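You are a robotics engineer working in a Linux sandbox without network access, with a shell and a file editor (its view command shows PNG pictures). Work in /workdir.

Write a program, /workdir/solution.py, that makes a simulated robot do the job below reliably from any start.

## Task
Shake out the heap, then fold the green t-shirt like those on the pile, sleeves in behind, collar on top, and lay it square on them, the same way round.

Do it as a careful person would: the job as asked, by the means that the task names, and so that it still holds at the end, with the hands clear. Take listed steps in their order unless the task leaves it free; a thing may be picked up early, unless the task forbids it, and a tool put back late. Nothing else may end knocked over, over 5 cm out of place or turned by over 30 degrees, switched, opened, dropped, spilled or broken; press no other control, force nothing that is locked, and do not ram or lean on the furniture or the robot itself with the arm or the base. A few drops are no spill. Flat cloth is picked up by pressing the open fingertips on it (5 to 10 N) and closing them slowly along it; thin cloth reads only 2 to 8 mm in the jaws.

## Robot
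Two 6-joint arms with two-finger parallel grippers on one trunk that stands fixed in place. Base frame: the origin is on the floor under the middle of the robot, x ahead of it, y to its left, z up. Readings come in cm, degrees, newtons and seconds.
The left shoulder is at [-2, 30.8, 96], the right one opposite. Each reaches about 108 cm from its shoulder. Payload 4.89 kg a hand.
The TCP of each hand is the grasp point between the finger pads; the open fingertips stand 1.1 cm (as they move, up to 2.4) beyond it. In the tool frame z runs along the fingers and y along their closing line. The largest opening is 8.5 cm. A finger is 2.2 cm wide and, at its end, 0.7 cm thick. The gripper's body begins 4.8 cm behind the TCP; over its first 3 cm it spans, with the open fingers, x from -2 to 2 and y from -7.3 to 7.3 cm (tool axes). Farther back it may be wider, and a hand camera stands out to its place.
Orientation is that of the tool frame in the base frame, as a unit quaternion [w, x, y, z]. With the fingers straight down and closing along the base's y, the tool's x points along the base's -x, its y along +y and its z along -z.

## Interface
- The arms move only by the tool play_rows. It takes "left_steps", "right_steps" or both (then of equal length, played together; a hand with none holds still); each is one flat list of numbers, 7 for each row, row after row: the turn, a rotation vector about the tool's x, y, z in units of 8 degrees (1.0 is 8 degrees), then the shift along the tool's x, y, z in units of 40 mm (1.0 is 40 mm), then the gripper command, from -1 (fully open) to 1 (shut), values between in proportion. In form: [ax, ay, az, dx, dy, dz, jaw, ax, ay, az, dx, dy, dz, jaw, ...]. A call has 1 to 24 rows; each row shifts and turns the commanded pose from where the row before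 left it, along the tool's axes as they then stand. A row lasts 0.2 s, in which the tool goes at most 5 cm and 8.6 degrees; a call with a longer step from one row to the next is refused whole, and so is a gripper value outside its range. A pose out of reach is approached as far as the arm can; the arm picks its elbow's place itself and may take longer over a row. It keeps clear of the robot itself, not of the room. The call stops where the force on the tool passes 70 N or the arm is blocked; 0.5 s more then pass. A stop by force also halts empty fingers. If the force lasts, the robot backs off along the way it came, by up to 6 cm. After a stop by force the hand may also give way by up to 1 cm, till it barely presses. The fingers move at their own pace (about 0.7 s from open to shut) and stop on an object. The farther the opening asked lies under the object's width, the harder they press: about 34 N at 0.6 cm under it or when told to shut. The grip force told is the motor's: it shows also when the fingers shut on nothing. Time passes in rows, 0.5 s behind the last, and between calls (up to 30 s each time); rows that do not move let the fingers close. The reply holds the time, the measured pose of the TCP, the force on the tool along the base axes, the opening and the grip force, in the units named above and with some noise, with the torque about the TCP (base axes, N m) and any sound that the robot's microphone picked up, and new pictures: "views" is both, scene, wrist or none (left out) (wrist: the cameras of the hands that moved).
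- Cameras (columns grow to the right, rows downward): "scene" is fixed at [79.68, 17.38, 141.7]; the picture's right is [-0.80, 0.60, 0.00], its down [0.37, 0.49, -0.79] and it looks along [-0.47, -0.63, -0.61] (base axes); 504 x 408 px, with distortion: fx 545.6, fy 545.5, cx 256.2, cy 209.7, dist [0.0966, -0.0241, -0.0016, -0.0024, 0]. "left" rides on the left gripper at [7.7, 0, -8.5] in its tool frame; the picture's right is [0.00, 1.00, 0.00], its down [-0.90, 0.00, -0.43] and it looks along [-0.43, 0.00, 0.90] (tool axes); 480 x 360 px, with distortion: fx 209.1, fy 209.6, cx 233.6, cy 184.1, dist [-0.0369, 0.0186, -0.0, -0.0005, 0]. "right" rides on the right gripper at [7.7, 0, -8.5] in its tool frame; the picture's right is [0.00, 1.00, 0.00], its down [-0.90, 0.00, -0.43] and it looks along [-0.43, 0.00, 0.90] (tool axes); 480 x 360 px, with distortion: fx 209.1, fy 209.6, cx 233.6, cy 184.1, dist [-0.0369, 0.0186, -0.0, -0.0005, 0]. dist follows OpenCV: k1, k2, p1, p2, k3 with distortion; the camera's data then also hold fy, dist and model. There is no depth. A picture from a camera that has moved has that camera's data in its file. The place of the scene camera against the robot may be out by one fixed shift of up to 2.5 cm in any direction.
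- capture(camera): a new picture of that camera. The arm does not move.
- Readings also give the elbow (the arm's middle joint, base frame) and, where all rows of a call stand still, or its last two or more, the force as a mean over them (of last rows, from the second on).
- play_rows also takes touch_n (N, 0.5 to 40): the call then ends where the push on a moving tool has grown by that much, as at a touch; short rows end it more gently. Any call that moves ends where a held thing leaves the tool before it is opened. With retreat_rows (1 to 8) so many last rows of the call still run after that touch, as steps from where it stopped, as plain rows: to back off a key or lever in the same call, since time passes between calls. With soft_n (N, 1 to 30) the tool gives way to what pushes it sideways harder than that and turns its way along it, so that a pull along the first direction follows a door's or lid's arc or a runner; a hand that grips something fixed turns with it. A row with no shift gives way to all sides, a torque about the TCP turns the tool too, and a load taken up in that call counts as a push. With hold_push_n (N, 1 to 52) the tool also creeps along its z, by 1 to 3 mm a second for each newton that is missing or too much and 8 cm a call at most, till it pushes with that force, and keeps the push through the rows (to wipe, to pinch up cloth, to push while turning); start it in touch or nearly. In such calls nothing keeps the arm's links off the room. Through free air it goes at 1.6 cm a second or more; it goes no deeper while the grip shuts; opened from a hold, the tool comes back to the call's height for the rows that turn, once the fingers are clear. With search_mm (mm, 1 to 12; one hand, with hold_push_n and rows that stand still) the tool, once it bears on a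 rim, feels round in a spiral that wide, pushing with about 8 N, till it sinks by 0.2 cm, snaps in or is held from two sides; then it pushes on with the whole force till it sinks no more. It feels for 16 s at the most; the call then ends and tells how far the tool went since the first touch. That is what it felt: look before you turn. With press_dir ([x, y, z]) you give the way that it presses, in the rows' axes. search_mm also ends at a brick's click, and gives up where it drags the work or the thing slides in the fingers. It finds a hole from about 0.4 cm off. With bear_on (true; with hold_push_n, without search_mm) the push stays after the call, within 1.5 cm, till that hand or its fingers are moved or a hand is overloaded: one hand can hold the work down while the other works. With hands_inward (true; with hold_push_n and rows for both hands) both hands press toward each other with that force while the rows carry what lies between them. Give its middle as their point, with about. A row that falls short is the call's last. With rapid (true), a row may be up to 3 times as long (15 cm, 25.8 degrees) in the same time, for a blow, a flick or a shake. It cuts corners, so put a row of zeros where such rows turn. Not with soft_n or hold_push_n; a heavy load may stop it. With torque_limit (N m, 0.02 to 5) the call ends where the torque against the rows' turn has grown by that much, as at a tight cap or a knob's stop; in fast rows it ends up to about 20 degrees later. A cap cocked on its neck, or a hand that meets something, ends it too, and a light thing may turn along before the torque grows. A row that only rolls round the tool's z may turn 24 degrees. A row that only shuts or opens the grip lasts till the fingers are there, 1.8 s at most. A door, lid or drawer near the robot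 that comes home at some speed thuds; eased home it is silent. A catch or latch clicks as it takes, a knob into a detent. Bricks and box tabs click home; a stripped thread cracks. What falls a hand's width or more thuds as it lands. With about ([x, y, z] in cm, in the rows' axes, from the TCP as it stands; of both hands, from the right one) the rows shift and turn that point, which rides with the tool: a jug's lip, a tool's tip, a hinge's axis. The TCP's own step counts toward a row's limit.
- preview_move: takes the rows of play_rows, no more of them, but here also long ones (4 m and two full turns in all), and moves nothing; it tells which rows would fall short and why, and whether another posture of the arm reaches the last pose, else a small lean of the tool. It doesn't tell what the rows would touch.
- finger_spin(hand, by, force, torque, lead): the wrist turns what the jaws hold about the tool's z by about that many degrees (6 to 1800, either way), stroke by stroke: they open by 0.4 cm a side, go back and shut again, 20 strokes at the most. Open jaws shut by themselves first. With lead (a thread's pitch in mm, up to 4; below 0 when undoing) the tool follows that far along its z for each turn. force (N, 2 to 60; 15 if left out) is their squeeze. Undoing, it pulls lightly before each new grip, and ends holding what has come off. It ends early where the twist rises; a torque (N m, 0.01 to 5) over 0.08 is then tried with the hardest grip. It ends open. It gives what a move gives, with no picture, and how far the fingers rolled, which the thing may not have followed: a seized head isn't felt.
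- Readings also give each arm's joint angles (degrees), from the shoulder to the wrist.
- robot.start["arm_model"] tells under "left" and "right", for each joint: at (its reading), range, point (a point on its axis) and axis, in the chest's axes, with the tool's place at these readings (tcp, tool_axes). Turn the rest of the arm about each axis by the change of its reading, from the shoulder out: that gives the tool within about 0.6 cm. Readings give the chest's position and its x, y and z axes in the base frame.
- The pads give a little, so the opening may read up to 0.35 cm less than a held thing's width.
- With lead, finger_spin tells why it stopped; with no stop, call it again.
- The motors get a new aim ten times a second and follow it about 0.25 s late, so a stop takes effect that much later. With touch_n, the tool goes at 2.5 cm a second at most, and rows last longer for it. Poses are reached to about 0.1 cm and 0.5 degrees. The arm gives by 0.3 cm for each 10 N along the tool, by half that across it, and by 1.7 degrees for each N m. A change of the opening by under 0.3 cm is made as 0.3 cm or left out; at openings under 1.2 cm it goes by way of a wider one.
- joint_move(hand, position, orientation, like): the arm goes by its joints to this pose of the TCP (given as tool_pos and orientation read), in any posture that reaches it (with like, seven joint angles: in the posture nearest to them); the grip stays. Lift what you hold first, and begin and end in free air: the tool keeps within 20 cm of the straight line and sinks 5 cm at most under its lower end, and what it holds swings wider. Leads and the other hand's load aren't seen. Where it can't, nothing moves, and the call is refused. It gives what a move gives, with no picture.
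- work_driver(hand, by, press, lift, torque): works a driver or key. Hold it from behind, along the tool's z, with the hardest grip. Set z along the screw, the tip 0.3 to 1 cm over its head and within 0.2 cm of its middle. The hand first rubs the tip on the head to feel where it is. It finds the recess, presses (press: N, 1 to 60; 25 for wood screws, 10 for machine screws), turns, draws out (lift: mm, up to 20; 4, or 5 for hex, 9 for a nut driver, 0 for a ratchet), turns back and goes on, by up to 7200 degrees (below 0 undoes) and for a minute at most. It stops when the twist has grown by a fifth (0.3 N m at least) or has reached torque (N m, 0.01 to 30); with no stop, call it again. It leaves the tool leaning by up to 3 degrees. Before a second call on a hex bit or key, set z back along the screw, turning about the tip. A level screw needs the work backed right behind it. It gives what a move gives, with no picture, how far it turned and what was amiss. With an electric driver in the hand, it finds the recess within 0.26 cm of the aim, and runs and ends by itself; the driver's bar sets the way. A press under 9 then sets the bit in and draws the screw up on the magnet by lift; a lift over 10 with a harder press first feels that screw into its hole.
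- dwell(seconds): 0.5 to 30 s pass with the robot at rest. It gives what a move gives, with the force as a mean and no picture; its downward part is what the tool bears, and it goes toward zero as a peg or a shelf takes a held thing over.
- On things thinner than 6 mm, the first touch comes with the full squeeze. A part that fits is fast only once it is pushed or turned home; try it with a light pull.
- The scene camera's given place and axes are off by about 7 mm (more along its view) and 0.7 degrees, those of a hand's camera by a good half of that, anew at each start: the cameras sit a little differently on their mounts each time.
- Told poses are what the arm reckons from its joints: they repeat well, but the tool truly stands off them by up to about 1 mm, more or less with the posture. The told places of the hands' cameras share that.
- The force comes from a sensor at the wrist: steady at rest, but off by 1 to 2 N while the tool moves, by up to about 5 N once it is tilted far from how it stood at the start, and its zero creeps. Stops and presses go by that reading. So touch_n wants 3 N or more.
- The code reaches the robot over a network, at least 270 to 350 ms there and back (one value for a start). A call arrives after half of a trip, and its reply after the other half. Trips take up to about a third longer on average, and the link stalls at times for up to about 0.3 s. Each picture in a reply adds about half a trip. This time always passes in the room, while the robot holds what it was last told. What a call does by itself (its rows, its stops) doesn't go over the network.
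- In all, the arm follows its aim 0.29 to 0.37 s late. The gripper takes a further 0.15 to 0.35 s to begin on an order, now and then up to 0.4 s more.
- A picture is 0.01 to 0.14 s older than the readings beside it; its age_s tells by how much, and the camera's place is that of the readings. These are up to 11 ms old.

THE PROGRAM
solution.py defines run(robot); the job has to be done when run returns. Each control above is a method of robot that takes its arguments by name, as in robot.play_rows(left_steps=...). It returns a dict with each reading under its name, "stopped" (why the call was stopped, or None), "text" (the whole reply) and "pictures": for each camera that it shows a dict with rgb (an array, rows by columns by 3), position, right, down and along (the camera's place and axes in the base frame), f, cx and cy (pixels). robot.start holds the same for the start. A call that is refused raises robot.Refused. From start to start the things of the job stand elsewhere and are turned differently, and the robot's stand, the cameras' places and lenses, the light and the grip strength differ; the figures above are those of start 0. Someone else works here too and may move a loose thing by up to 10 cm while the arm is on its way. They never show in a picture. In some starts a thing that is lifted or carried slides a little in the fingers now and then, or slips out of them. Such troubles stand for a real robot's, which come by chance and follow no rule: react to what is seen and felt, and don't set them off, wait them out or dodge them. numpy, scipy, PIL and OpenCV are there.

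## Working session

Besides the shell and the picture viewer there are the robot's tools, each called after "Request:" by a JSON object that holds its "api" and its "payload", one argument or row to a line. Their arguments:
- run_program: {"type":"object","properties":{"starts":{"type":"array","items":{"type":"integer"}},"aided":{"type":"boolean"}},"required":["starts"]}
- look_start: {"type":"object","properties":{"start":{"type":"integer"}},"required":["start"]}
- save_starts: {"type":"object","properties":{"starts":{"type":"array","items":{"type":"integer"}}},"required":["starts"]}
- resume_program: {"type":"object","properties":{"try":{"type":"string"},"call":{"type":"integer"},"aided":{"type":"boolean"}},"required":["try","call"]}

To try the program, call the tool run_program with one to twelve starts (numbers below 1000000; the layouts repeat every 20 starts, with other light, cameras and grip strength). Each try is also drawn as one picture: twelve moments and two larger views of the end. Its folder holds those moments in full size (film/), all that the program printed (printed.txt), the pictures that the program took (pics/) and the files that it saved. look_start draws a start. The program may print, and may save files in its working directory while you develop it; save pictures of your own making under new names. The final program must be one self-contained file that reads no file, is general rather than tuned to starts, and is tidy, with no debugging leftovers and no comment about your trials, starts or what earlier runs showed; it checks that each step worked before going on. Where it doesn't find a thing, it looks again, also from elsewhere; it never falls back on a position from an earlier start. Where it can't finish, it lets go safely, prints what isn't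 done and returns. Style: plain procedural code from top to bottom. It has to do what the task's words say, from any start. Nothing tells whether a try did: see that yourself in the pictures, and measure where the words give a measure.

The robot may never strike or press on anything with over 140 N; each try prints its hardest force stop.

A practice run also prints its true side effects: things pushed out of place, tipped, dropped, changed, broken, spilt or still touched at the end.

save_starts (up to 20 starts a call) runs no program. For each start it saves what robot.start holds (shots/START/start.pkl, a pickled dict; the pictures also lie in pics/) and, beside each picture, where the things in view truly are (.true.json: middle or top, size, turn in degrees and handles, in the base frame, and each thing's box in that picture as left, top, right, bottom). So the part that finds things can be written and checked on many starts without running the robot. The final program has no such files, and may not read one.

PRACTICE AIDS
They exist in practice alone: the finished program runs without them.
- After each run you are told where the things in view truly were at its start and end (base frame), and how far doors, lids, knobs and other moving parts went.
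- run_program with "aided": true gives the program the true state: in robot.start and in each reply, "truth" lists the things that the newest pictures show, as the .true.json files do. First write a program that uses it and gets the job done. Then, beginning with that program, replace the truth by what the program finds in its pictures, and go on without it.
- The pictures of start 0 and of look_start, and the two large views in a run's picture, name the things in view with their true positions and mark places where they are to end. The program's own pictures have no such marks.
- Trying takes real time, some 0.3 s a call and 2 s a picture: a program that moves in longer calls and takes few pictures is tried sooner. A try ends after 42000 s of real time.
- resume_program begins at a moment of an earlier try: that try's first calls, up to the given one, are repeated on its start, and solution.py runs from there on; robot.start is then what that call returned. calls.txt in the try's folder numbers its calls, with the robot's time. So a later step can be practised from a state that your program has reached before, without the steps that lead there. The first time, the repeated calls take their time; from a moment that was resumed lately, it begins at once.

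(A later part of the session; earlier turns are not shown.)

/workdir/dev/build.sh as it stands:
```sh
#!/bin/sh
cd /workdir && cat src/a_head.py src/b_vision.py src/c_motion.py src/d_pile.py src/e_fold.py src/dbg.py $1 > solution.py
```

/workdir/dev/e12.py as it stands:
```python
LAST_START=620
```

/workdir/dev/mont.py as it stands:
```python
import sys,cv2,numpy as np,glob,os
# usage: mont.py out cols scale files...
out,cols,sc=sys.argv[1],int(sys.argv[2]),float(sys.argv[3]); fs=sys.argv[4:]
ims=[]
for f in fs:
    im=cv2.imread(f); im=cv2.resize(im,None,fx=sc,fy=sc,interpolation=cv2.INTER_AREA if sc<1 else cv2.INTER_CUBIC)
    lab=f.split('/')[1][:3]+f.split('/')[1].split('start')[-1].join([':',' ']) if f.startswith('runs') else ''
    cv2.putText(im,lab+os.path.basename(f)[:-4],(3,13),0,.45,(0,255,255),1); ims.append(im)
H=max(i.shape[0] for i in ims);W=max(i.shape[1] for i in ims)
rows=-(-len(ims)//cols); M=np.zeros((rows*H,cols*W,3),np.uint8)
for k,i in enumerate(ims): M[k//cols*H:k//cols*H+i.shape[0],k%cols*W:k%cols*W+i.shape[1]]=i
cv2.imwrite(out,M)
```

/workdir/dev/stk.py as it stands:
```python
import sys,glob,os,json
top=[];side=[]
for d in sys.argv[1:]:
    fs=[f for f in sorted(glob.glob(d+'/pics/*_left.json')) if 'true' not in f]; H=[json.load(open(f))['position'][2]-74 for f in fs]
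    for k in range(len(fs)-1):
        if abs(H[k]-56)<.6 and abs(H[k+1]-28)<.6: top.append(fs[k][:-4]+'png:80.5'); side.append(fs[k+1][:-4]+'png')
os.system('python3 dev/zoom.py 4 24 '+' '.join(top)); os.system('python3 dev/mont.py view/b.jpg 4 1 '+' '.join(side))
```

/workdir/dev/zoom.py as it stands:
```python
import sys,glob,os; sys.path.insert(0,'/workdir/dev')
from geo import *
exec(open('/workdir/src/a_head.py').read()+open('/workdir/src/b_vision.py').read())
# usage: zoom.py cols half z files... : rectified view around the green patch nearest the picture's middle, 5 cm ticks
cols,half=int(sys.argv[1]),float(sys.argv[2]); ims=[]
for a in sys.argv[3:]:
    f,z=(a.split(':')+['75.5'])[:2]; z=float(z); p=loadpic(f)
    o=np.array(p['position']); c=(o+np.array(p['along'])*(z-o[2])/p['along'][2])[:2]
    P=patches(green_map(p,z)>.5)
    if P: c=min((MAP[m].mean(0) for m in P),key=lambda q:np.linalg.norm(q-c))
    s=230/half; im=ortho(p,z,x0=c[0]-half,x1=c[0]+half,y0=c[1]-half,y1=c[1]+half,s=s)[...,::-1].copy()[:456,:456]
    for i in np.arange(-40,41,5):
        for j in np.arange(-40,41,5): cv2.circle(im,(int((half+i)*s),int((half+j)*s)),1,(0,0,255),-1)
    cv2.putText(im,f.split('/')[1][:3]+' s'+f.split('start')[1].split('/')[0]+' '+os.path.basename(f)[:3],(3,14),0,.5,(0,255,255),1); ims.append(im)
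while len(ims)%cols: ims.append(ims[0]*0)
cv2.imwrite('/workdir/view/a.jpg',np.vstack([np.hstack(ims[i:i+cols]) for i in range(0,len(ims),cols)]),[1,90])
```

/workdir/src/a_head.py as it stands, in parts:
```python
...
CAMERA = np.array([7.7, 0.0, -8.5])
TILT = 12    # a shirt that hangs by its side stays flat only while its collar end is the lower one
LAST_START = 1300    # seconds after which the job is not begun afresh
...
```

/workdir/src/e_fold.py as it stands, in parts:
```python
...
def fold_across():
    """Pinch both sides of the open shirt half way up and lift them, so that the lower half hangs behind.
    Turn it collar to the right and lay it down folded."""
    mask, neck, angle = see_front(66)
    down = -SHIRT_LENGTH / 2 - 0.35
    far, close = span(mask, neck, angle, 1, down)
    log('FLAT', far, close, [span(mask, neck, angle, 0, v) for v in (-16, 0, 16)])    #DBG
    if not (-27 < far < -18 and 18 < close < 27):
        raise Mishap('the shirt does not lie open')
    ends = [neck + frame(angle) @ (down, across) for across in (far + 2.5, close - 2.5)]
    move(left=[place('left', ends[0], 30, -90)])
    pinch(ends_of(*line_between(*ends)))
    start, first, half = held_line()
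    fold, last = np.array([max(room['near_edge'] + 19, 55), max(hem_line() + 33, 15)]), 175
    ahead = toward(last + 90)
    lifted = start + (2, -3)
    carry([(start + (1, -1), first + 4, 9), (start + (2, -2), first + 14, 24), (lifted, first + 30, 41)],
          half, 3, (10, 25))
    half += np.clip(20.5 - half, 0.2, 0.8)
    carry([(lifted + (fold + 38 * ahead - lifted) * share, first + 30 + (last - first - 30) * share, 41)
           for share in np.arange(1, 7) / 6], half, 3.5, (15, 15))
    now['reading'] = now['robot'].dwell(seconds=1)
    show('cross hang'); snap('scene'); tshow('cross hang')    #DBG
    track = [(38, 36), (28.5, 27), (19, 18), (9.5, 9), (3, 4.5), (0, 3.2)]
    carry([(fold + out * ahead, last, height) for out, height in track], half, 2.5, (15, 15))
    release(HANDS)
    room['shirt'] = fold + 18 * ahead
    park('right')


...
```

```bash
cd /workdir; grep -E "CORNER|TIP|DIAG|MISHAP|spread|pinched|air grasp|T hang|T diag|T corner" runs/020_start4007/log.txt | cut -c1-330
```

```text
   T corner own [[74.7, 8.5, 74.3], [60.4, 4.0, 74.2], [69.7, 18.5, 74.2], [71.1, 1.3, 74.1]] neck [48.4, 7.2, 74.8] open 0.13 top 86.1 corners [[48.8, 9.4, 74.5], [54.7, -1.9, 79.4], [74.5, 1.4, 75.5], [66.1, 20.3, 74.1]]
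CORNER [68.05 17.57] [-1.65 -0.93]
pinched t 108.8 | l [68.2, 17.65, 76.58] F[-0.5, 0.5, 2.5] gap 0.44 g 40.2 j 9.6 | r [47.97, -35.01, 115.93] F[0.0, -0.1, 0.1] gap 8.52 g 0.1 j -9.1
   T hang own [[66.8, 5.5, 95.9], [63.0, 19.9, 118.5], [64.5, 12.7, 171.7], [62.9, 20.4, 102.4]] neck [65.8, 6.5, 135.1] open 0.06 top 173.2 corners [[50.8, 12.1, 112.4], [68.7, 4.8, 142.2], [68.7, 18.3, 112.1], [60.8, 22.1, 100.8]]
TIP [66.22  6.5  95.96] [-0.58  1.    0.06]
air grasp t 135.5 | l [62.29, 13.71, 170.54] F[-2.9, -0.9, 0.9] gap 0.44 g 40.1 j -3.4 | r [67.75, 8.29, 97.4] F[-3.4, 2.1, 1.3] gap 0.28 g 39.5 j -10.3
spread t 139.4 | l [52.0, 45.31, 132.08] F[-2.3, -0.8, 0.3] gap 0.44 g 39.6 j -25.0 | r [51.82, -26.34, 131.92] F[-1.5, 2.1, 1.0] gap 0.28 g 39.9 j -89.9
   T diag own [[81.8, -28.3, 83.0], [55.3, 5.4, 74.1], [85.4, 46.5, 75.1], [39.0, -2.4, 74.2]] neck [51.9, 32.4, 74.2] open 0.65 top 85.7 corners [[39.2, -5.2, 75.0], [81.8, -28.3, 83.0], [86.4, 46.9, 74.1], [55.0, 39.6, 74.4]]
DIAG [53.37 33.27] 136.23 1 0.98 [1.47 0.87]
pinched t 166.1 | l [43.82, 12.62, 76.63] F[0.1, -1.2, 7.5] gap 0.44 g 10.3 j -22.3 | r [81.72, -26.38, 83.86] F[0.8, -0.9, -0.6] gap 0.28 g 39.6 j -88.4
pinched t 216.2 | l [77.91, 21.47, 76.65] F[0.4, 0.4, 2.1] gap 0.4 g 8.5 j -159.3 | r [39.2, 19.11, 76.74] F[0.6, -0.2, 6.7] gap 0.4 g 31.8 j 35.2
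pinched t 296.4 | l [43.29, 20.42, 76.86] F[1.1, -0.9, 5.2] gap 0.72 g 9.6 j -81.9 | r [41.74, -7.41, 76.81] F[0.5, 0.9, 7.2] gap 0.68 g 21.0 j -57.5
MISHAP fold_shirt: the folded shirt does not lie smooth and square on the pile t 340.2 | l [52.17, 74.74, 108.93] F[0.7, 0.7, -0.1] gap 8.48 g 0.1 j -49.0 | r [47.94, -34.93, 116.12] F[0.6, 0.1, -0.5] gap 8.52 g 0.0 j -8.4
pinched t 365.6 | l [52.13, 45.0, 82.18] F[-0.8, 0.8, 7.0] gap 0.2 g 39.8 j -20.2 | r [47.94, -34.94, 116.12] F[0.6, -0.1, -0.4] gap 8.52 g 0.1 j -8.4
   T corner own [[49.9, -1.7, 74.5], [54.8, -1.4, 74.8], [42.0, 6.8, 77.1], [61.3, -0.9, 77.2]] neck [54.8, -2.6, 80.5] open 0.18 top 83.6 corners [[44.6, -3.2, 77.7], [61.6, -7.2, 76.7], [74.1, 11.8, 76.0], [45.3, 15.8, 76.5]]
CORNER [72.54 11.19] [30.54  4.39]
pinched t 432.9 | l [72.52, 11.07, 76.75] F[1.2, -0.3, 7.3] gap 0.36 g 40.1 j 14.4 | r [47.93, -34.93, 116.13] F[0.4, -0.6, -0.4] gap 8.52 g 0.0 j -8.4
   T hang own [[64.6, 13.7, 118.0], [68.5, 13.6, 116.9], [62.6, 18.6, 134.7], [70.0, 7.5, 140.1]] neck [59.0, 7.7, 147.9] open 0.09 top 172.1 corners [[55.6, 6.0, 134.3], [66.6, 0.5, 141.6], [75.9, 12.7, 110.1], [56.7, 18.9, 137.1]]
TIP [ 70.25   9.86 104.96] [  5.65  -3.84 -13.04]
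air grasp t 463.5 | l [61.81, 12.93, 170.54] F[-2.7, -0.6, 0.5] gap 0.36 g 40.2 j -3.8 | r [71.71, 11.53, 106.27] F[-3.1, 1.8, 1.1] gap 0.2 g 39.9 j -9.7
spread t 467.5 | l [52.06, 40.96, 131.88] F[-1.0, -1.7, 0.1] gap 0.36 g 39.6 j -19.7 | r [51.8, -21.97, 131.98] F[-1.2, 1.8, 0.6] gap 0.2 g 39.8 j -84.1
   T diag own [[73.7, -8.7, 76.6], [78.2, -9.7, 78.7], [65.4, 25.7, 74.1], [66.3, 16.2, 79.3]] neck [66.6, 26.8, 77.6] open 0.36 top 86.5 corners [[59.9, 32.0, 74.2], [81.5, -23.5, 84.1], [81.5, -23.5, 84.1], [83.8, 42.1, 76.2]]
DIAG [65.02 -2.96] 209.46 -1 0.7 [ -1.58 -29.76]
MISHAP fold_shirt: the shirt has not fallen open t 482.9 | l [60.13, 21.41, 122.21] F[1.1, 0.2, -0.9] gap 8.52 g 0.0 j 7.0 | r [81.54, -21.94, 83.97] F[0.3, -0.6, -0.8] gap 0.2 g 40.0 j -85.0
   T corner own [[60.8, 20.9, 75.6], [64.2, 19.9, 75.3], [49.7, 3.3, 74.6], [46.3, 16.1, 74.1]] neck [40.6, -2.2, 74.2] open 0.24 top 84.1 corners [[34.8, 6.4, 75.8], [50.0, -7.5, 75.3], [77.3, 26.3, 75.6], [74.6, 31.0, 76.3]]
CORNER [74.96 29.11] [25.26 25.81]
pinched t 543.9 | l [75.01, 29.1, 76.77] F[0.0, 0.2, 0.8] gap 0.44 g 39.8 j -0.4 | r [48.03, -34.9, 116.08] F[0.2, 0.4, -0.4] gap 8.52 g 0.0 j -8.8
   T hang own [[64.3, 13.9, 153.0], [64.7, 13.5, 152.6], [60.5, 8.9, 109.8], [71.6, 8.8, 111.4]] neck [62.4, 15.3, 109.4] open 0.09 top 172.6 corners [[52.6, 14.7, 113.3], [61.1, 2.0, 122.1], [72.7, 9.5, 112.1], [71.2, 22.8, 113.6]]
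TIP [ 65.18   8.32 100.46] [  0.88  -5.58 -52.54]
air grasp t 572.5 | l [62.09, 12.89, 170.4] F[-2.4, -1.3, 0.4] gap 0.4 g 39.7 j -4.0 | r [66.82, 9.81, 102.03] F[-3.1, 2.6, 1.0] gap 0.32 g 39.3 j -9.2
spread t 576.5 | l [52.1, 42.77, 131.84] F[-1.1, -2.1, 0.2] gap 0.4 g 40.5 j -21.7 | r [51.91, -23.8, 131.89] F[-1.6, 2.5, 1.0] gap 0.32 g 39.1 j -86.8
   T diag own [[73.4, 27.4, 74.5], [74.6, 27.2, 74.6], [59.8, -5.3, 74.8], [64.8, -4.5, 74.4]] neck [77.5, -13.5, 76.9] open 0.3 top 85.9 corners [[62.9, -11.2, 74.1], [81.8, -24.1, 80.7], [84.3, 44.7, 77.0], [81.5, 44.9, 76.2]]
DIAG [84.95 21.91] 5.05 -1 0.6 [ 7.45 35.41]
MISHAP fold_shirt: the shirt has not fallen open t 591.1 | l [60.02, 21.49, 122.17] F[0.8, 0.9, -0.9] gap 8.52 g 0.1 j 7.0 | r [81.69, -23.75, 83.87] F[0.4, 0.4, -0.4] gap 0.32 g 39.4 j -86.5
   T corner own [[48.8, 4.7, 75.9], [49.1, 5.7, 76.3], [62.0, 6.2, 82.9], [63.1, 3.8, 76.2]] neck [70.3, 16.2, 76.2] open 0.21 top 85.2 corners [[42.5, 9.6, 75.9], [53.6, -3.4, 76.6], [76.1, 10.2, 74.8], [77.8, 30.0, 76.3]]
CORNER [77.3 28.5] [15.3 22.3]
pinched t 644.7 | l [77.3, 28.54, 76.93] F[0.9, -1.1, 7.4] gap 0.84 g 8.3 j 0.1 | r [48.31, -35.06, 116.11] F[0.6, 0.1, 0.1] gap 8.52 g 0.0 j -9.3
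   T hang own [[63.1, 15.8, 113.9], [60.0, 13.3, 115.5], [62.5, 16.1, 140.3], [71.8, 13.4, 140.7]] neck [64.4, 9.1, 156.7] open 0.08 top 172.7 corners [[54.9, 13.0, 148.9], [68.7, 1.4, 139.0], [74.4, 9.0, 141.9], [63.6, 21.1, 107.3]]
TIP [ 67.13  16.29 101.96] [  4.03   0.49 -11.94]
air grasp t 672.1 | l [62.08, 13.8, 170.63] F[-2.7, -0.5, 0.4] gap 0.4 g 38.9 j -3.6 | r [68.74, 17.92, 103.4] F[-2.6, 2.6, 1.5] gap 0.24 g 40.1 j -6.3
spread t 676.2 | l [52.01, 42.28, 132.01] F[-1.5, -1.7, 0.3] gap 0.4 g 38.9 j -21.0 | r [51.8, -23.37, 131.98] F[-0.9, 2.6, 0.8] gap 0.24 g 39.6 j -86.2
   T diag own [[71.1, -12.2, 76.4], [71.1, -11.1, 76.0], [66.0, 27.3, 74.1], [81.8, 12.5, 74.3]] neck [78.8, 29.2, 77.0] open 0.3 top 86.8 corners [[65.6, 33.9, 74.2], [71.9, -15.6, 74.5], [81.8, -25.0, 83.8], [84.7, 42.7, 74.5]]
DIAG [ 75.71 -19.11] 211.94 -1 0.48 [ -3.09 -48.31]
MISHAP fold_shirt: the shirt has not fallen open t 691.0 | l [60.02, 21.64, 122.41] F[0.9, 0.8, -0.4] gap 8.52 g 0.0 j 6.5 | r [81.82, -23.18, 83.95] F[0.6, 0.3, -0.4] gap 0.24 g 39.9 j -85.9
```

View /workdir/view/a.jpg

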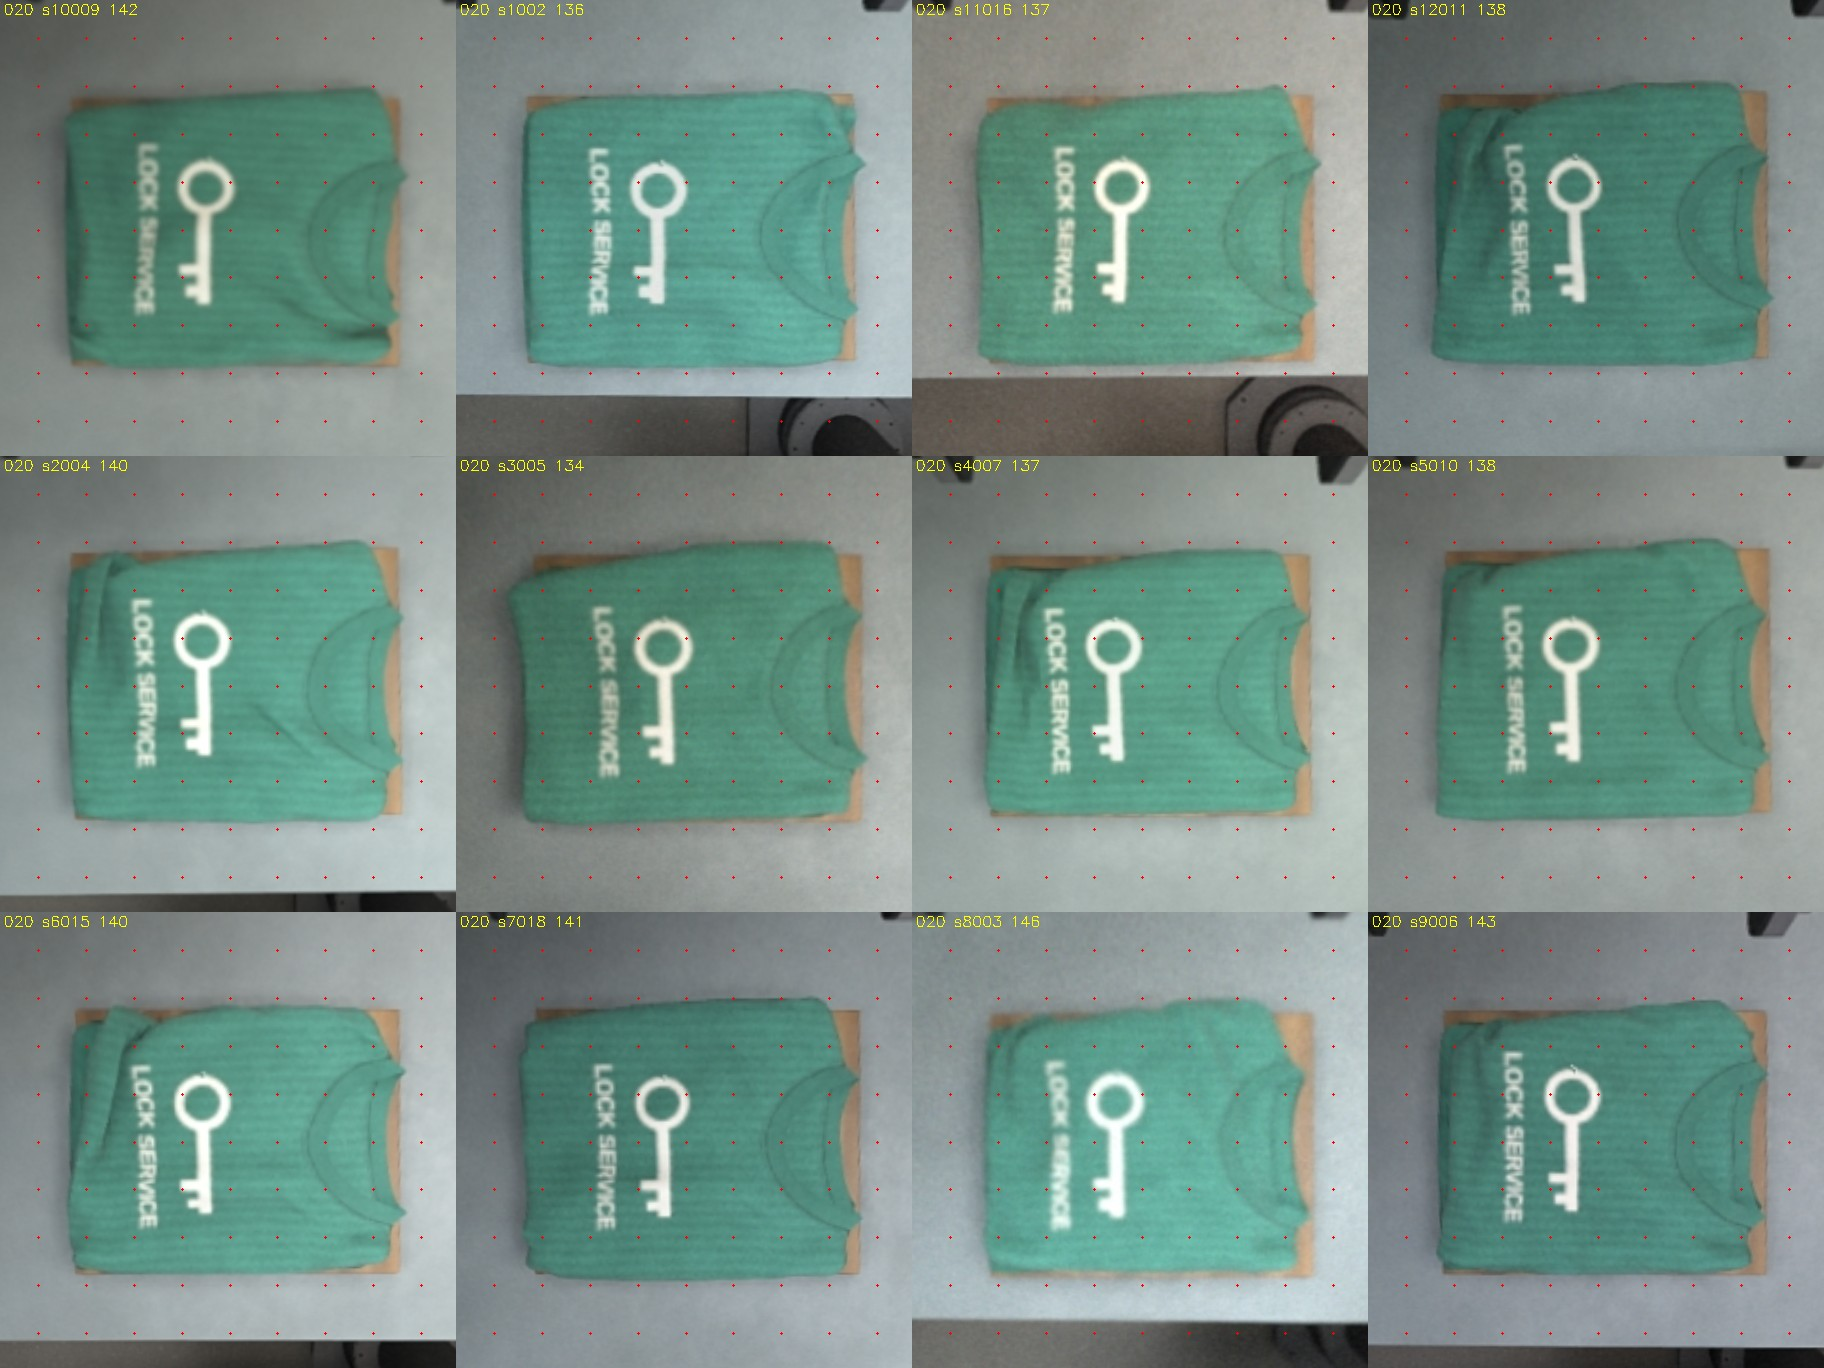

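```bash
cd /workdir; cp -r src old/src_020; sed -i 's/^TILT = 12 /TILT = 6 /' src/a_head.py; sed -i 's|down = -SHIRT_LENGTH / 2 - 0.35|down = -SHIRT_LENGTH / 2 - 0.7|' src/e_fold.py; echo "LAST_START=290" > dev/e12.py; dev/build.sh dev/e12.py; grep -n "TILT =\|SHIRT_LENGTH / 2" solution.py; cat dev/mock.sh; timeout 500 dev/mock.sh m11 0 13 2>&1 | tail -8
```

```text
16:TILT = 6    # a shirt that hangs by its side stays flat only while its collar end is the lower one
847:    down = -SHIRT_LENGTH / 2 - 0.7
#!/bin/sh
cd /workdir; M=$1; shift
echo "$@" | tr ' ' '\n' | OMP_NUM_THREADS=1 OPENBLAS_NUM_THREADS=1 xargs -P 2 -I{} sh -c "python3 dev/$M.py {} > /tmp/mock_{}.txt 2>&1"
for k in "$@"; do cut -c1-230 /tmp/mock_$k.txt; done
  start 0 [('outcome', 979), ('fold_across', 862)] {'clear': ((3.8), 'camera', 'upper')}
0 t 344 102 [] 6
  start 13 [('outcome', 979), ('fold_across', 862)] {'clear': ((3.8), 'hand', 'elbow')}
13 t 339 102 [] 6
```

Request:
{"api": "run_program", "payload": {
  "starts": [100,121,148,172,193,214,239,244,267,295,311,322],
  "aided": false
}}

```text
start 100: the program ran to its end; ended at 382 s after 127 calls; force stops 0; side effects: none; picture: runs/021_start100/film.png
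truly, at the start (base frame, cm): green t-shirt middle [56.3, -37.7, 78.1], its own corners (two of the hem, then the upper outer ends) [[69.4, -39.4, 74.3], [54.5, -39.9, 74.2], [67.2, -28.4, 74.2], [64.0, -45.4, 74.1]], the middle of its top edge [43.7, -33.6, 74.7], 13% lying open; folded green t-shirt middle [50.5, 28.8, 77.8], turned -78.0 degrees; folded green t-shirt middle [50.8, 29.2, 75.9], turned -79.0 degrees; shirt board middle [51.0, 29.1, 74.4], turned -79.0 degrees
truly, at the end (base frame, cm): green t-shirt middle [49.7, 28.4, 80.0], its own corners (two of the hem, then the upper outer ends) [[64.7, 34.4, 79.1], [65.6, 25.7, 79.1], [52.0, 33.7, 79.9], [56.4, 26.3, 78.9]], the middle of its top edge [66.4, 31.0, 79.0], 28% lying open

start 121: the program ran to its end; ended at 383 s after 128 calls; force stops 0; side effects: none; picture: runs/021_start121/film.png
truly, at the start (base frame, cm): green t-shirt middle [77.7, -8.2, 78.1], its own corners (two of the hem, then the upper outer ends) [[90.8, -7.0, 74.3], [76.3, -10.7, 74.2], [86.3, 3.2, 74.2], [86.8, -14.0, 74.1]], the middle of its top edge [64.5, -6.9, 74.8], 13% lying open
truly, at the end (base frame, cm): green t-shirt middle [62.5, 58.5, 79.9], its own corners (two of the hem, then the upper outer ends) [[75.5, 64.8, 79.0], [74.3, 54.6, 80.1], [66.5, 65.3, 80.1], [67.4, 57.5, 79.7]], the middle of its top edge [79.9, 62.2, 79.0], 29% lying open; folded green t-shirt middle [64.1, 58.3, 77.8], turned -75.0 degrees; folded green t-shirt middle [64.3, 58.8, 75.9], turned -76.0 degrees; shirt board middle [64.5, 58.6, 74.4], turned -75.0 degrees

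start 148: the program ran to its end; ended at 395 s after 126 calls; force stops 0; side effects: none; picture: runs/021_start148/film.png
truly, at the start (base frame, cm): green t-shirt middle [71.4, 9.3, 78.1], its own corners (two of the hem, then the upper outer ends) [[84.5, 7.7, 74.3], [69.6, 7.0, 74.2], [82.3, 18.6, 74.1], [79.1, 1.7, 74.1]], the middle of its top edge [58.8, 13.3, 74.7], 13% lying open; folded green t-shirt middle [55.5, 65.9, 77.8], turned -96.0 degrees; folded green t-shirt middle [55.9, 66.2, 75.9], turned -98.0 degrees; shirt board middle [56.0, 66.0, 74.4], turned -97.0 degrees
truly, at the end (base frame, cm): green t-shirt middle [52.7, 65.6, 80.2], its own corners (two of the hem, then the upper outer ends) [[67.2, 67.4, 79.0], [63.9, 58.9, 80.4], [57.7, 67.1, 79.3], [58.0, 63.3, 78.9]], the middle of its top edge [70.0, 62.0, 79.1], 28% lying open; folded green t-shirt middle [54.0, 64.2, 77.8], turned -96.0 degrees; shirt board middle [54.5, 64.4, 74.4], turned -97.0 degrees

start 172: the program ran to its end; ended at 379 s after 125 calls; force stops 0; side effects: none; picture: runs/021_start172/film.png
truly, at the start (base frame, cm): green t-shirt middle [62.9, -19.6, 78.1], its own corners (two of the hem, then the upper outer ends) [[76.1, -20.2, 74.3], [61.3, -22.0, 74.2], [73.0, -9.4, 74.1], [71.2, -26.6, 74.1]], the middle of its top edge [50.0, -16.6, 74.8], 13% lying open
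truly, at the end (base frame, cm): green t-shirt middle [58.3, 39.1, 80.1], its own corners (two of the hem, then the upper outer ends) [[71.6, 46.5, 79.0], [72.7, 38.9, 79.3], [60.6, 42.6, 80.1], [65.0, 38.3, 78.9]], the middle of its top edge [75.7, 42.9, 79.0], 29% lying open

start 193: the program ran to its end; ended at 400 s after 128 calls; force stops 0; side effects: none; picture: runs/021_start193/film.png
truly, at the start (base frame, cm): green t-shirt middle [78.5, -20.5, 78.1], its own corners (two of the hem, then the upper outer ends) [[91.1, -24.3, 74.3], [76.3, -22.4, 74.2], [90.8, -13.1, 74.2], [84.8, -29.3, 74.1]], the middle of its top edge [66.7, -14.4, 74.8], 13% lying open
truly, at the end (base frame, cm): green t-shirt middle [65.4, 44.4, 79.9], its own corners (two of the hem, then the upper outer ends) [[76.6, 49.4, 79.0], [78.5, 42.6, 79.1], [70.2, 50.1, 79.9], [72.7, 42.9, 78.9]], the middle of its top edge [83.3, 48.0, 79.0], 30% lying open

start 214: the program ran to its end; ended at 390 s after 129 calls; force stops 0; side effects: none; picture: runs/021_start214/film.png
truly, at the start (base frame, cm): green t-shirt middle [59.5, -4.2, 78.1], its own corners (two of the hem, then the upper outer ends) [[72.5, -6.7, 74.3], [57.5, -6.3, 74.2], [71.0, 4.3, 74.1], [66.7, -12.4, 74.1]], the middle of its top edge [47.2, 0.7, 74.8], 13% lying open
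truly, at the end (base frame, cm): green t-shirt middle [46.7, 49.2, 80.1], its own corners (two of the hem, then the upper outer ends) [[58.3, 49.8, 79.4], [58.1, 42.1, 80.2], [52.8, 54.1, 79.8], [52.9, 46.1, 78.9]], the middle of its top edge [64.8, 48.1, 79.0], 29% lying open; folded green t-shirt middle [48.7, 48.2, 77.8], turned -90.0 degrees; folded green t-shirt middle [49.0, 48.6, 75.9], turned -91.0 degrees; shirt board middle [49.2, 48.4, 74.4], turned -91.0 degrees

start 239: the program ran to its end; ended at 380 s after 126 calls; force stops 0; side effects: none; picture: runs/021_start239/film.png
truly, at the start (base frame, cm): green t-shirt middle [58.2, -0.6, 78.1], its own corners (two of the hem, then the upper outer ends) [[71.1, 2.3, 74.3], [57.2, -3.3, 74.2], [65.3, 11.9, 74.2], [68.0, -5.2, 74.1]], the middle of its top edge [45.0, -1.1, 74.8], 13% lying open
truly, at the end (base frame, cm): green t-shirt middle [43.7, 64.8, 80.0], its own corners (two of the hem, then the upper outer ends) [[58.2, 70.2, 79.0], [55.5, 56.7, 80.4], [49.0, 67.1, 79.7], [48.3, 62.9, 78.9]], the middle of its top edge [61.0, 65.3, 79.0], 29% lying open; folded green t-shirt middle [45.0, 64.2, 77.8], turned -84.0 degrees; folded green t-shirt middle [45.3, 64.6, 75.9], turned -85.0 degrees; shirt board middle [45.5, 64.5, 74.4], turned -84.0 degrees

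start 244: the program ran to its end; ended at 392 s after 132 calls; force stops 0; side effects: none; picture: runs/021_start244/film.png
truly, at the start (base frame, cm): green t-shirt middle [71.1, -4.3, 78.1], its own corners (two of the hem, then the upper outer ends) [[84.3, -4.0, 74.3], [69.6, -6.8, 74.2], [80.4, 6.6, 74.2], [79.8, -10.7, 74.1]], the middle of its top edge [58.0, -2.2, 74.8], 13% lying open
truly, at the end (base frame, cm): green t-shirt middle [54.3, 52.9, 80.0], its own corners (two of the hem, then the upper outer ends) [[69.0, 58.7, 79.0], [63.6, 45.7, 80.2], [59.2, 57.9, 79.8], [59.7, 48.9, 78.9]], the middle of its top edge [72.1, 50.3, 79.0], 29% lying open; shirt board middle [55.6, 52.3, 74.4], turned -94.0 degrees

start 267: the program ran to its end; ended at 375 s after 124 calls; force stops 0; side effects: none; picture: runs/021_start267/film.png
truly, at the start (base frame, cm): green t-shirt middle [61.6, 6.7, 78.1], its own corners (two of the hem, then the upper outer ends) [[74.7, 8.5, 74.3], [60.4, 4.0, 74.2], [69.7, 18.5, 74.2], [71.1, 1.3, 74.1]], the middle of its top edge [48.4, 7.2, 74.8], 13% lying open
truly, at the end (base frame, cm): green t-shirt middle [50.9, 64.6, 80.1], its own corners (two of the hem, then the upper outer ends) [[63.5, 67.5, 79.0], [62.3, 56.3, 79.5], [56.0, 66.4, 80.2], [57.6, 61.8, 78.9]], the middle of its top edge [69.0, 65.0, 79.0], 30% lying open; shirt board middle [53.9, 64.3, 74.4], turned -88.0 degrees

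start 295: the program ran to its end; ended at 388 s after 130 calls; force stops 0; side effects: none; picture: runs/021_start295/film.png
truly, at the start (base frame, cm): green t-shirt middle [63.3, 7.2, 78.1], its own corners (two of the hem, then the upper outer ends) [[76.2, 4.9, 74.3], [61.3, 5.0, 74.2], [74.5, 16.0, 74.2], [70.6, -0.8, 74.1]], the middle of its top edge [50.8, 11.8, 74.8], 13% lying open
truly, at the end (base frame, cm): green t-shirt middle [55.6, 67.5, 80.1], its own corners (two of the hem, then the upper outer ends) [[66.9, 72.7, 79.0], [68.2, 65.3, 80.2], [58.0, 73.5, 79.8], [62.3, 67.3, 78.9]], the middle of its top edge [73.5, 73.6, 79.0], 30% lying open; shirt board middle [58.0, 67.5, 74.4], turned -70.0 degrees

start 311: the program ran to its end; ended at 367 s after 122 calls; force stops 0; side effects: none; picture: runs/021_start311/film.png
truly, at the start (base frame, cm): green t-shirt middle [60.8, 13.3, 78.1], its own corners (two of the hem, then the upper outer ends) [[73.5, 16.9, 74.3], [59.9, 10.5, 74.2], [67.2, 26.1, 74.2], [70.8, 9.2, 74.1]], the middle of its top edge [47.5, 12.2, 74.8], 13% lying open; folded green t-shirt middle [45.7, 70.2, 77.8], turned -98.0 degrees; folded green t-shirt middle [46.1, 70.5, 75.9], turned -100.0 degrees
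truly, at the end (base frame, cm): green t-shirt middle [44.5, 70.3, 80.1], its own corners (two of the hem, then the upper outer ends) [[58.1, 70.2, 79.0], [52.0, 56.7, 80.5], [49.4, 72.8, 80.1], [51.9, 68.5, 78.9]], the middle of its top edge [61.9, 66.0, 79.0], 30% lying open; shirt board middle [45.8, 69.4, 74.4], turned -98.0 degrees

start 322: the program ran to its end; ended at 388 s after 127 calls; force stops 0; side effects: none; picture: runs/021_start322/film.png
truly, at the start (base frame, cm): green t-shirt middle [74.8, -9.2, 78.1], its own corners (two of the hem, then the upper outer ends) [[88.0, -9.1, 74.3], [73.2, -11.6, 74.2], [84.3, 1.5, 74.1], [83.4, -15.8, 74.1]], the middle of its top edge [61.7, -6.8, 74.8], 13% lying open
truly, at the end (base frame, cm): green t-shirt middle [61.5, 55.9, 80.1], its own corners (two of the hem, then the upper outer ends) [[74.5, 55.8, 79.0], [68.7, 44.7, 80.1], [67.9, 59.0, 79.8], [66.4, 52.7, 78.9]], the middle of its top edge [79.2, 51.3, 79.0], 30% lying open; folded green t-shirt middle [63.2, 55.0, 77.8], turned -101.0 degrees; folded green t-shirt middle [63.5, 55.3, 75.9], turned -103.0 degrees; shirt board middle [63.7, 55.1, 74.4], turned -102.0 degrees
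```

```bash
cd /workdir; for d in runs/021*; do echo "== $d"; cat $d/printed.txt | head -5; grep -E "MISHAP|HALF|neck |SHIFT|slack" $d/log.txt | cut -c1-260; done; python3 dev/stk.py runs/021*
```

```text
== runs/021_start100
slack t 211.4 | l [77.38, 0.25, 76.73] F[-3.4, 0.8, 8.4] gap 0.6 g 4.9 j -144.0 | r [38.35, 0.27, 76.84] F[0.8, 1.8, 6.9] gap 0.36 g 11.0 j 23.3
HALF [(np.float64(-32.78186535947432), np.float64(-1.4482795876591104)), (np.float64(-32.59188600571592), np.float64(-0.5448568657530528)), (np.float64(-32.402133494525), np.float64(-0.5334084859571806)), (np.float64(-32.97343261120509), np.float64(-0.85499108
   neck [-0.21 -0.92] turn -1.73 out [ 0.31 -0.43] [0.94 1.6 ] rough 1.88
== runs/021_start121
slack t 176.7 | l [43.98, 6.27, 76.62] F[0.4, -0.7, 7.1] gap 0.41 g 6.8 j -14.5 | r [82.22, -31.62, 84.06] F[-0.1, 0.1, -0.2] gap 0.33 g 20.3 j -92.4
HALF [(np.float64(-33.71651348750916), np.float64(-3.18000932172071)), (np.float64(-33.79065072543581), np.float64(-0.49466282097733955)), (np.float64(-33.8714724964615), np.float64(-0.298867764826122)), (np.float64(-33.50698494085754), np.float64(-0.696777985
   neck [-0.29 -0.39] turn -0.85 out [-0.63 -0.13] [0.97 1.69] rough 0.0
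== runs/021_start148
slack t 106.3 | l [80.19, 18.66, 76.73] F[1.3, 0.1, 6.0] gap 0.59 g 5.6 j 7.0 | r [47.98, -34.99, 116.06] F[-0.8, 0.2, -0.1] gap 8.51 g 0.0 j -9.1
slack t 214.4 | l [77.8, 25.1, 76.7] F[-2.1, 0.8, 7.6] gap 0.49 g 7.9 j -162.2 | r [39.13, 23.67, 76.76] F[0.6, -0.1, 7.8] gap 0.76 g 4.9 j 37.6
HALF [(np.float64(-33.47074154751201), np.float64(-3.171249363238889)), (np.float64(-33.516862156421155), np.float64(-0.695758892338183)), (np.float64(-33.28545325973107), np.float64(-0.22697971660381233)), (np.float64(-32.62860656807475), np.float64(-0.568916
   neck [ 0.53 -0.54] turn -1.73 out [0.12 0.19] [1.35 2.24] rough 1.25
== runs/021_start172
HALF [(np.float64(-33.908099696613284), np.float64(-1.8337218009997063)), (np.float64(-33.97758560838528), np.float64(-0.16898203947763854)), (np.float64(-33.853614143746476), np.float64(-0.21487368703429113)), (np.float64(-33.742939847105866), np.float64(-0.6
   neck [ 0.09 -0.79] turn -2.56 out [-0.36 -0.85] [1.99 1.85] rough 13.62
== runs/021_start193
slack t 152.6 | l [62.23, 4.45, 170.82] F[1.7, 3.4, -2.7] gap 0.69 g 23.0 j -0.3 | r [64.41, -3.3, 99.27] F[-2.4, -2.2, 2.1] gap 0.36 g 4.9 j -12.3
slack t 226.8 | l [82.56, 0.69, 76.69] F[-0.5, -0.8, 6.8] gap 0.63 g 4.4 j -145.4 | r [42.68, -0.21, 76.69] F[-0.2, 0.9, 7.0] gap 0.36 g 37.0 j 20.2
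HALF [(np.float64(-34.902533029365046), np.float64(-3.054260082164126)), (np.float64(-34.986488984390036), np.float64(-0.514275137852289)), (np.float64(-34.73989573323433), np.float64(-0.5701509363741231)), (np.float64(-34.41490565545737), np.float64(-1.012451
   neck [ 0.48 -0.82] turn -1.7 out [-1.16 -0.31] [1.35 1.73] rough 0.38
== runs/021_start214
slack t 172.6 | l [41.3, 4.37, 76.6] F[1.0, -1.3, 7.1] gap 0.49 g 4.4 j -14.8 | r [81.64, -35.81, 83.88] F[-0.6, 0.1, 1.0] gap 0.24 g 41.6 j -95.8
slack t 218.5 | l [76.01, 10.73, 76.6] F[-0.6, 0.4, 5.5] gap 0.32 g 42.1 j -150.7 | r [39.95, 9.32, 77.05] F[0.7, -1.2, 7.2] gap 0.51 g 7.0 j 28.8
HALF [(np.float64(-34.217680459201205), np.float64(-3.3667725089610556)), (np.float64(-34.739603687998546), np.float64(-0.8783206499008274)), (np.float64(-34.90581226672948), np.float64(-0.5464245141888118)), (np.float64(-34.79138414301636), np.float64(-1.0486
   neck [ 0.26 -0.15] turn -0.54 out [-1.48 -0.09] [0.92 2.17] rough 1.25
== runs/021_start239
HALF [(np.float64(-33.22743036999581), np.float64(-2.500530589548633)), (np.float64(-33.16522739086535), np.float64(-0.10475977254264959)), (np.float64(-33.36519306260149), np.float64(0.04680439634562528)), (np.float64(-33.066008003762825), np.float64(-0.40273
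   neck [-0.5  -0.52] turn -1.42 out [-0.61 -0.6 ] [0.71 1.85] rough 0.19
== runs/021_start244
slack t 204.0 | l [77.9, 8.8, 76.68] F[-0.7, 0.3, 6.0] gap 0.51 g 6.3 j -149.7 | r [38.24, 8.05, 76.76] F[1.4, 1.4, 7.0] gap 0.59 g 4.3 j 29.1
HALF [(np.float64(-34.882112177648814), np.float64(-3.123547424618892)), (np.float64(-34.998069427887835), np.float64(-0.7399715963736535)), (np.float64(-34.475292452727295), np.float64(-0.4429901685950828)), (np.float64(-33.43328265349675), np.float64(-1.1748
   neck [ 0.87 -1.08] turn -3.68 out [-0.03 -0.53] [1.72 1.76] rough 0.0
== runs/021_start267
slack t 126.0 | l [62.03, 11.76, 170.6] F[0.9, -0.8, -2.6] gap 0.48 g 23.8 j -3.8 | r [63.15, 5.86, 98.43] F[1.6, -3.9, 1.7] gap 0.39 g 6.6 j -10.2
HALF [(np.float64(-35.86199102583812), np.float64(-3.353404376067022)), (np.float64(-35.988324228758934), np.float64(-0.48040265596574305)), (np.float64(-35.491156903845045), np.float64(-0.1963327237851182)), (np.float64(-34.97293404511101), np.float64(-0.4489
slack t 280.1 | l [41.35, 20.53, 76.88] F[-0.4, 0.6, 7.1] gap 0.81 g 14.9 j -80.2 | r [40.57, -4.84, 76.92] F[0.9, 0.5, 7.4] gap 0.76 g 6.1 j -55.6
   neck [-0.23 -0.17] turn -1.28 out [-1.4  -0.82] [1.01 1.8 ] rough 0.88
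== runs/021_start295
slack t 118.5 | l [72.33, 16.01, 76.59] F[0.5, 0.1, 6.5] gap 0.63 g 3.5 j 10.5 | r [47.89, -34.98, 115.96] F[-0.8, -0.6, -0.5] gap 8.51 g 0.2 j -8.7
slack t 222.7 | l [78.25, 19.6, 76.59] F[-1.2, 0.3, 6.6] gap 0.23 g 32.2 j -158.0 | r [38.64, 18.24, 76.78] F[-0.1, 0.7, 7.1] gap 0.82 g 4.8 j 35.1
HALF [(np.float64(-34.72031765623024), np.float64(-3.220074143550722)), (np.float64(-34.76600648969677), np.float64(-0.5070201064140342)), (np.float64(-34.86920053358176), np.float64(0.24529501326422296)), (np.float64(-34.687224856279), np.float64(-0.571611670
   neck [ 0.39 -0.18] turn -0.08 out [-1.61 -0.18] [1.97 2.1 ] rough 2.75
== runs/021_start311
slack t 155.4 | l [42.74, 19.4, 76.64] F[1.5, -0.4, 5.4] gap 0.44 g 4.8 j -27.9 | r [81.61, -16.96, 83.84] F[0.4, -0.8, 0.0] gap 0.39 g 8.4 j -81.8
HALF [(np.float64(-34.39280843320442), np.float64(-2.857896320318927)), (np.float64(-34.48441927761597), np.float64(-0.1763099935233019)), (np.float64(-34.88996903384659), np.float64(0.01294108201809865)), (np.float64(-34.78261506573626), np.float64(-0.3926086
   neck [ 0.15 -1.28] turn -4.65 out [ 0.16 -0.87] [2.12 2.52] rough 1.38
== runs/021_start322
slack t 129.2 | l [62.42, 7.77, 170.65] F[0.5, -5.3, -2.2] gap 0.43 g 38.6 j -3.3 | r [63.62, 1.75, 97.31] F[-0.8, -0.2, 0.3] gap 0.37 g 5.2 j -10.8
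HALF [(np.float64(-34.6177624111054), np.float64(-3.1220053502511655)), (np.float64(-34.75014666267429), np.float64(-0.2058628544438044)), (np.float64(-35.13283096412344), np.float64(0.002973985296506187)), (np.float64(-35.186820477888354), np.float64(-0.62936
   neck [ 0.01 -0.5 ] turn -0.14 out [-0.35 -0.62] [1.47 1.89] rough 0.88
```

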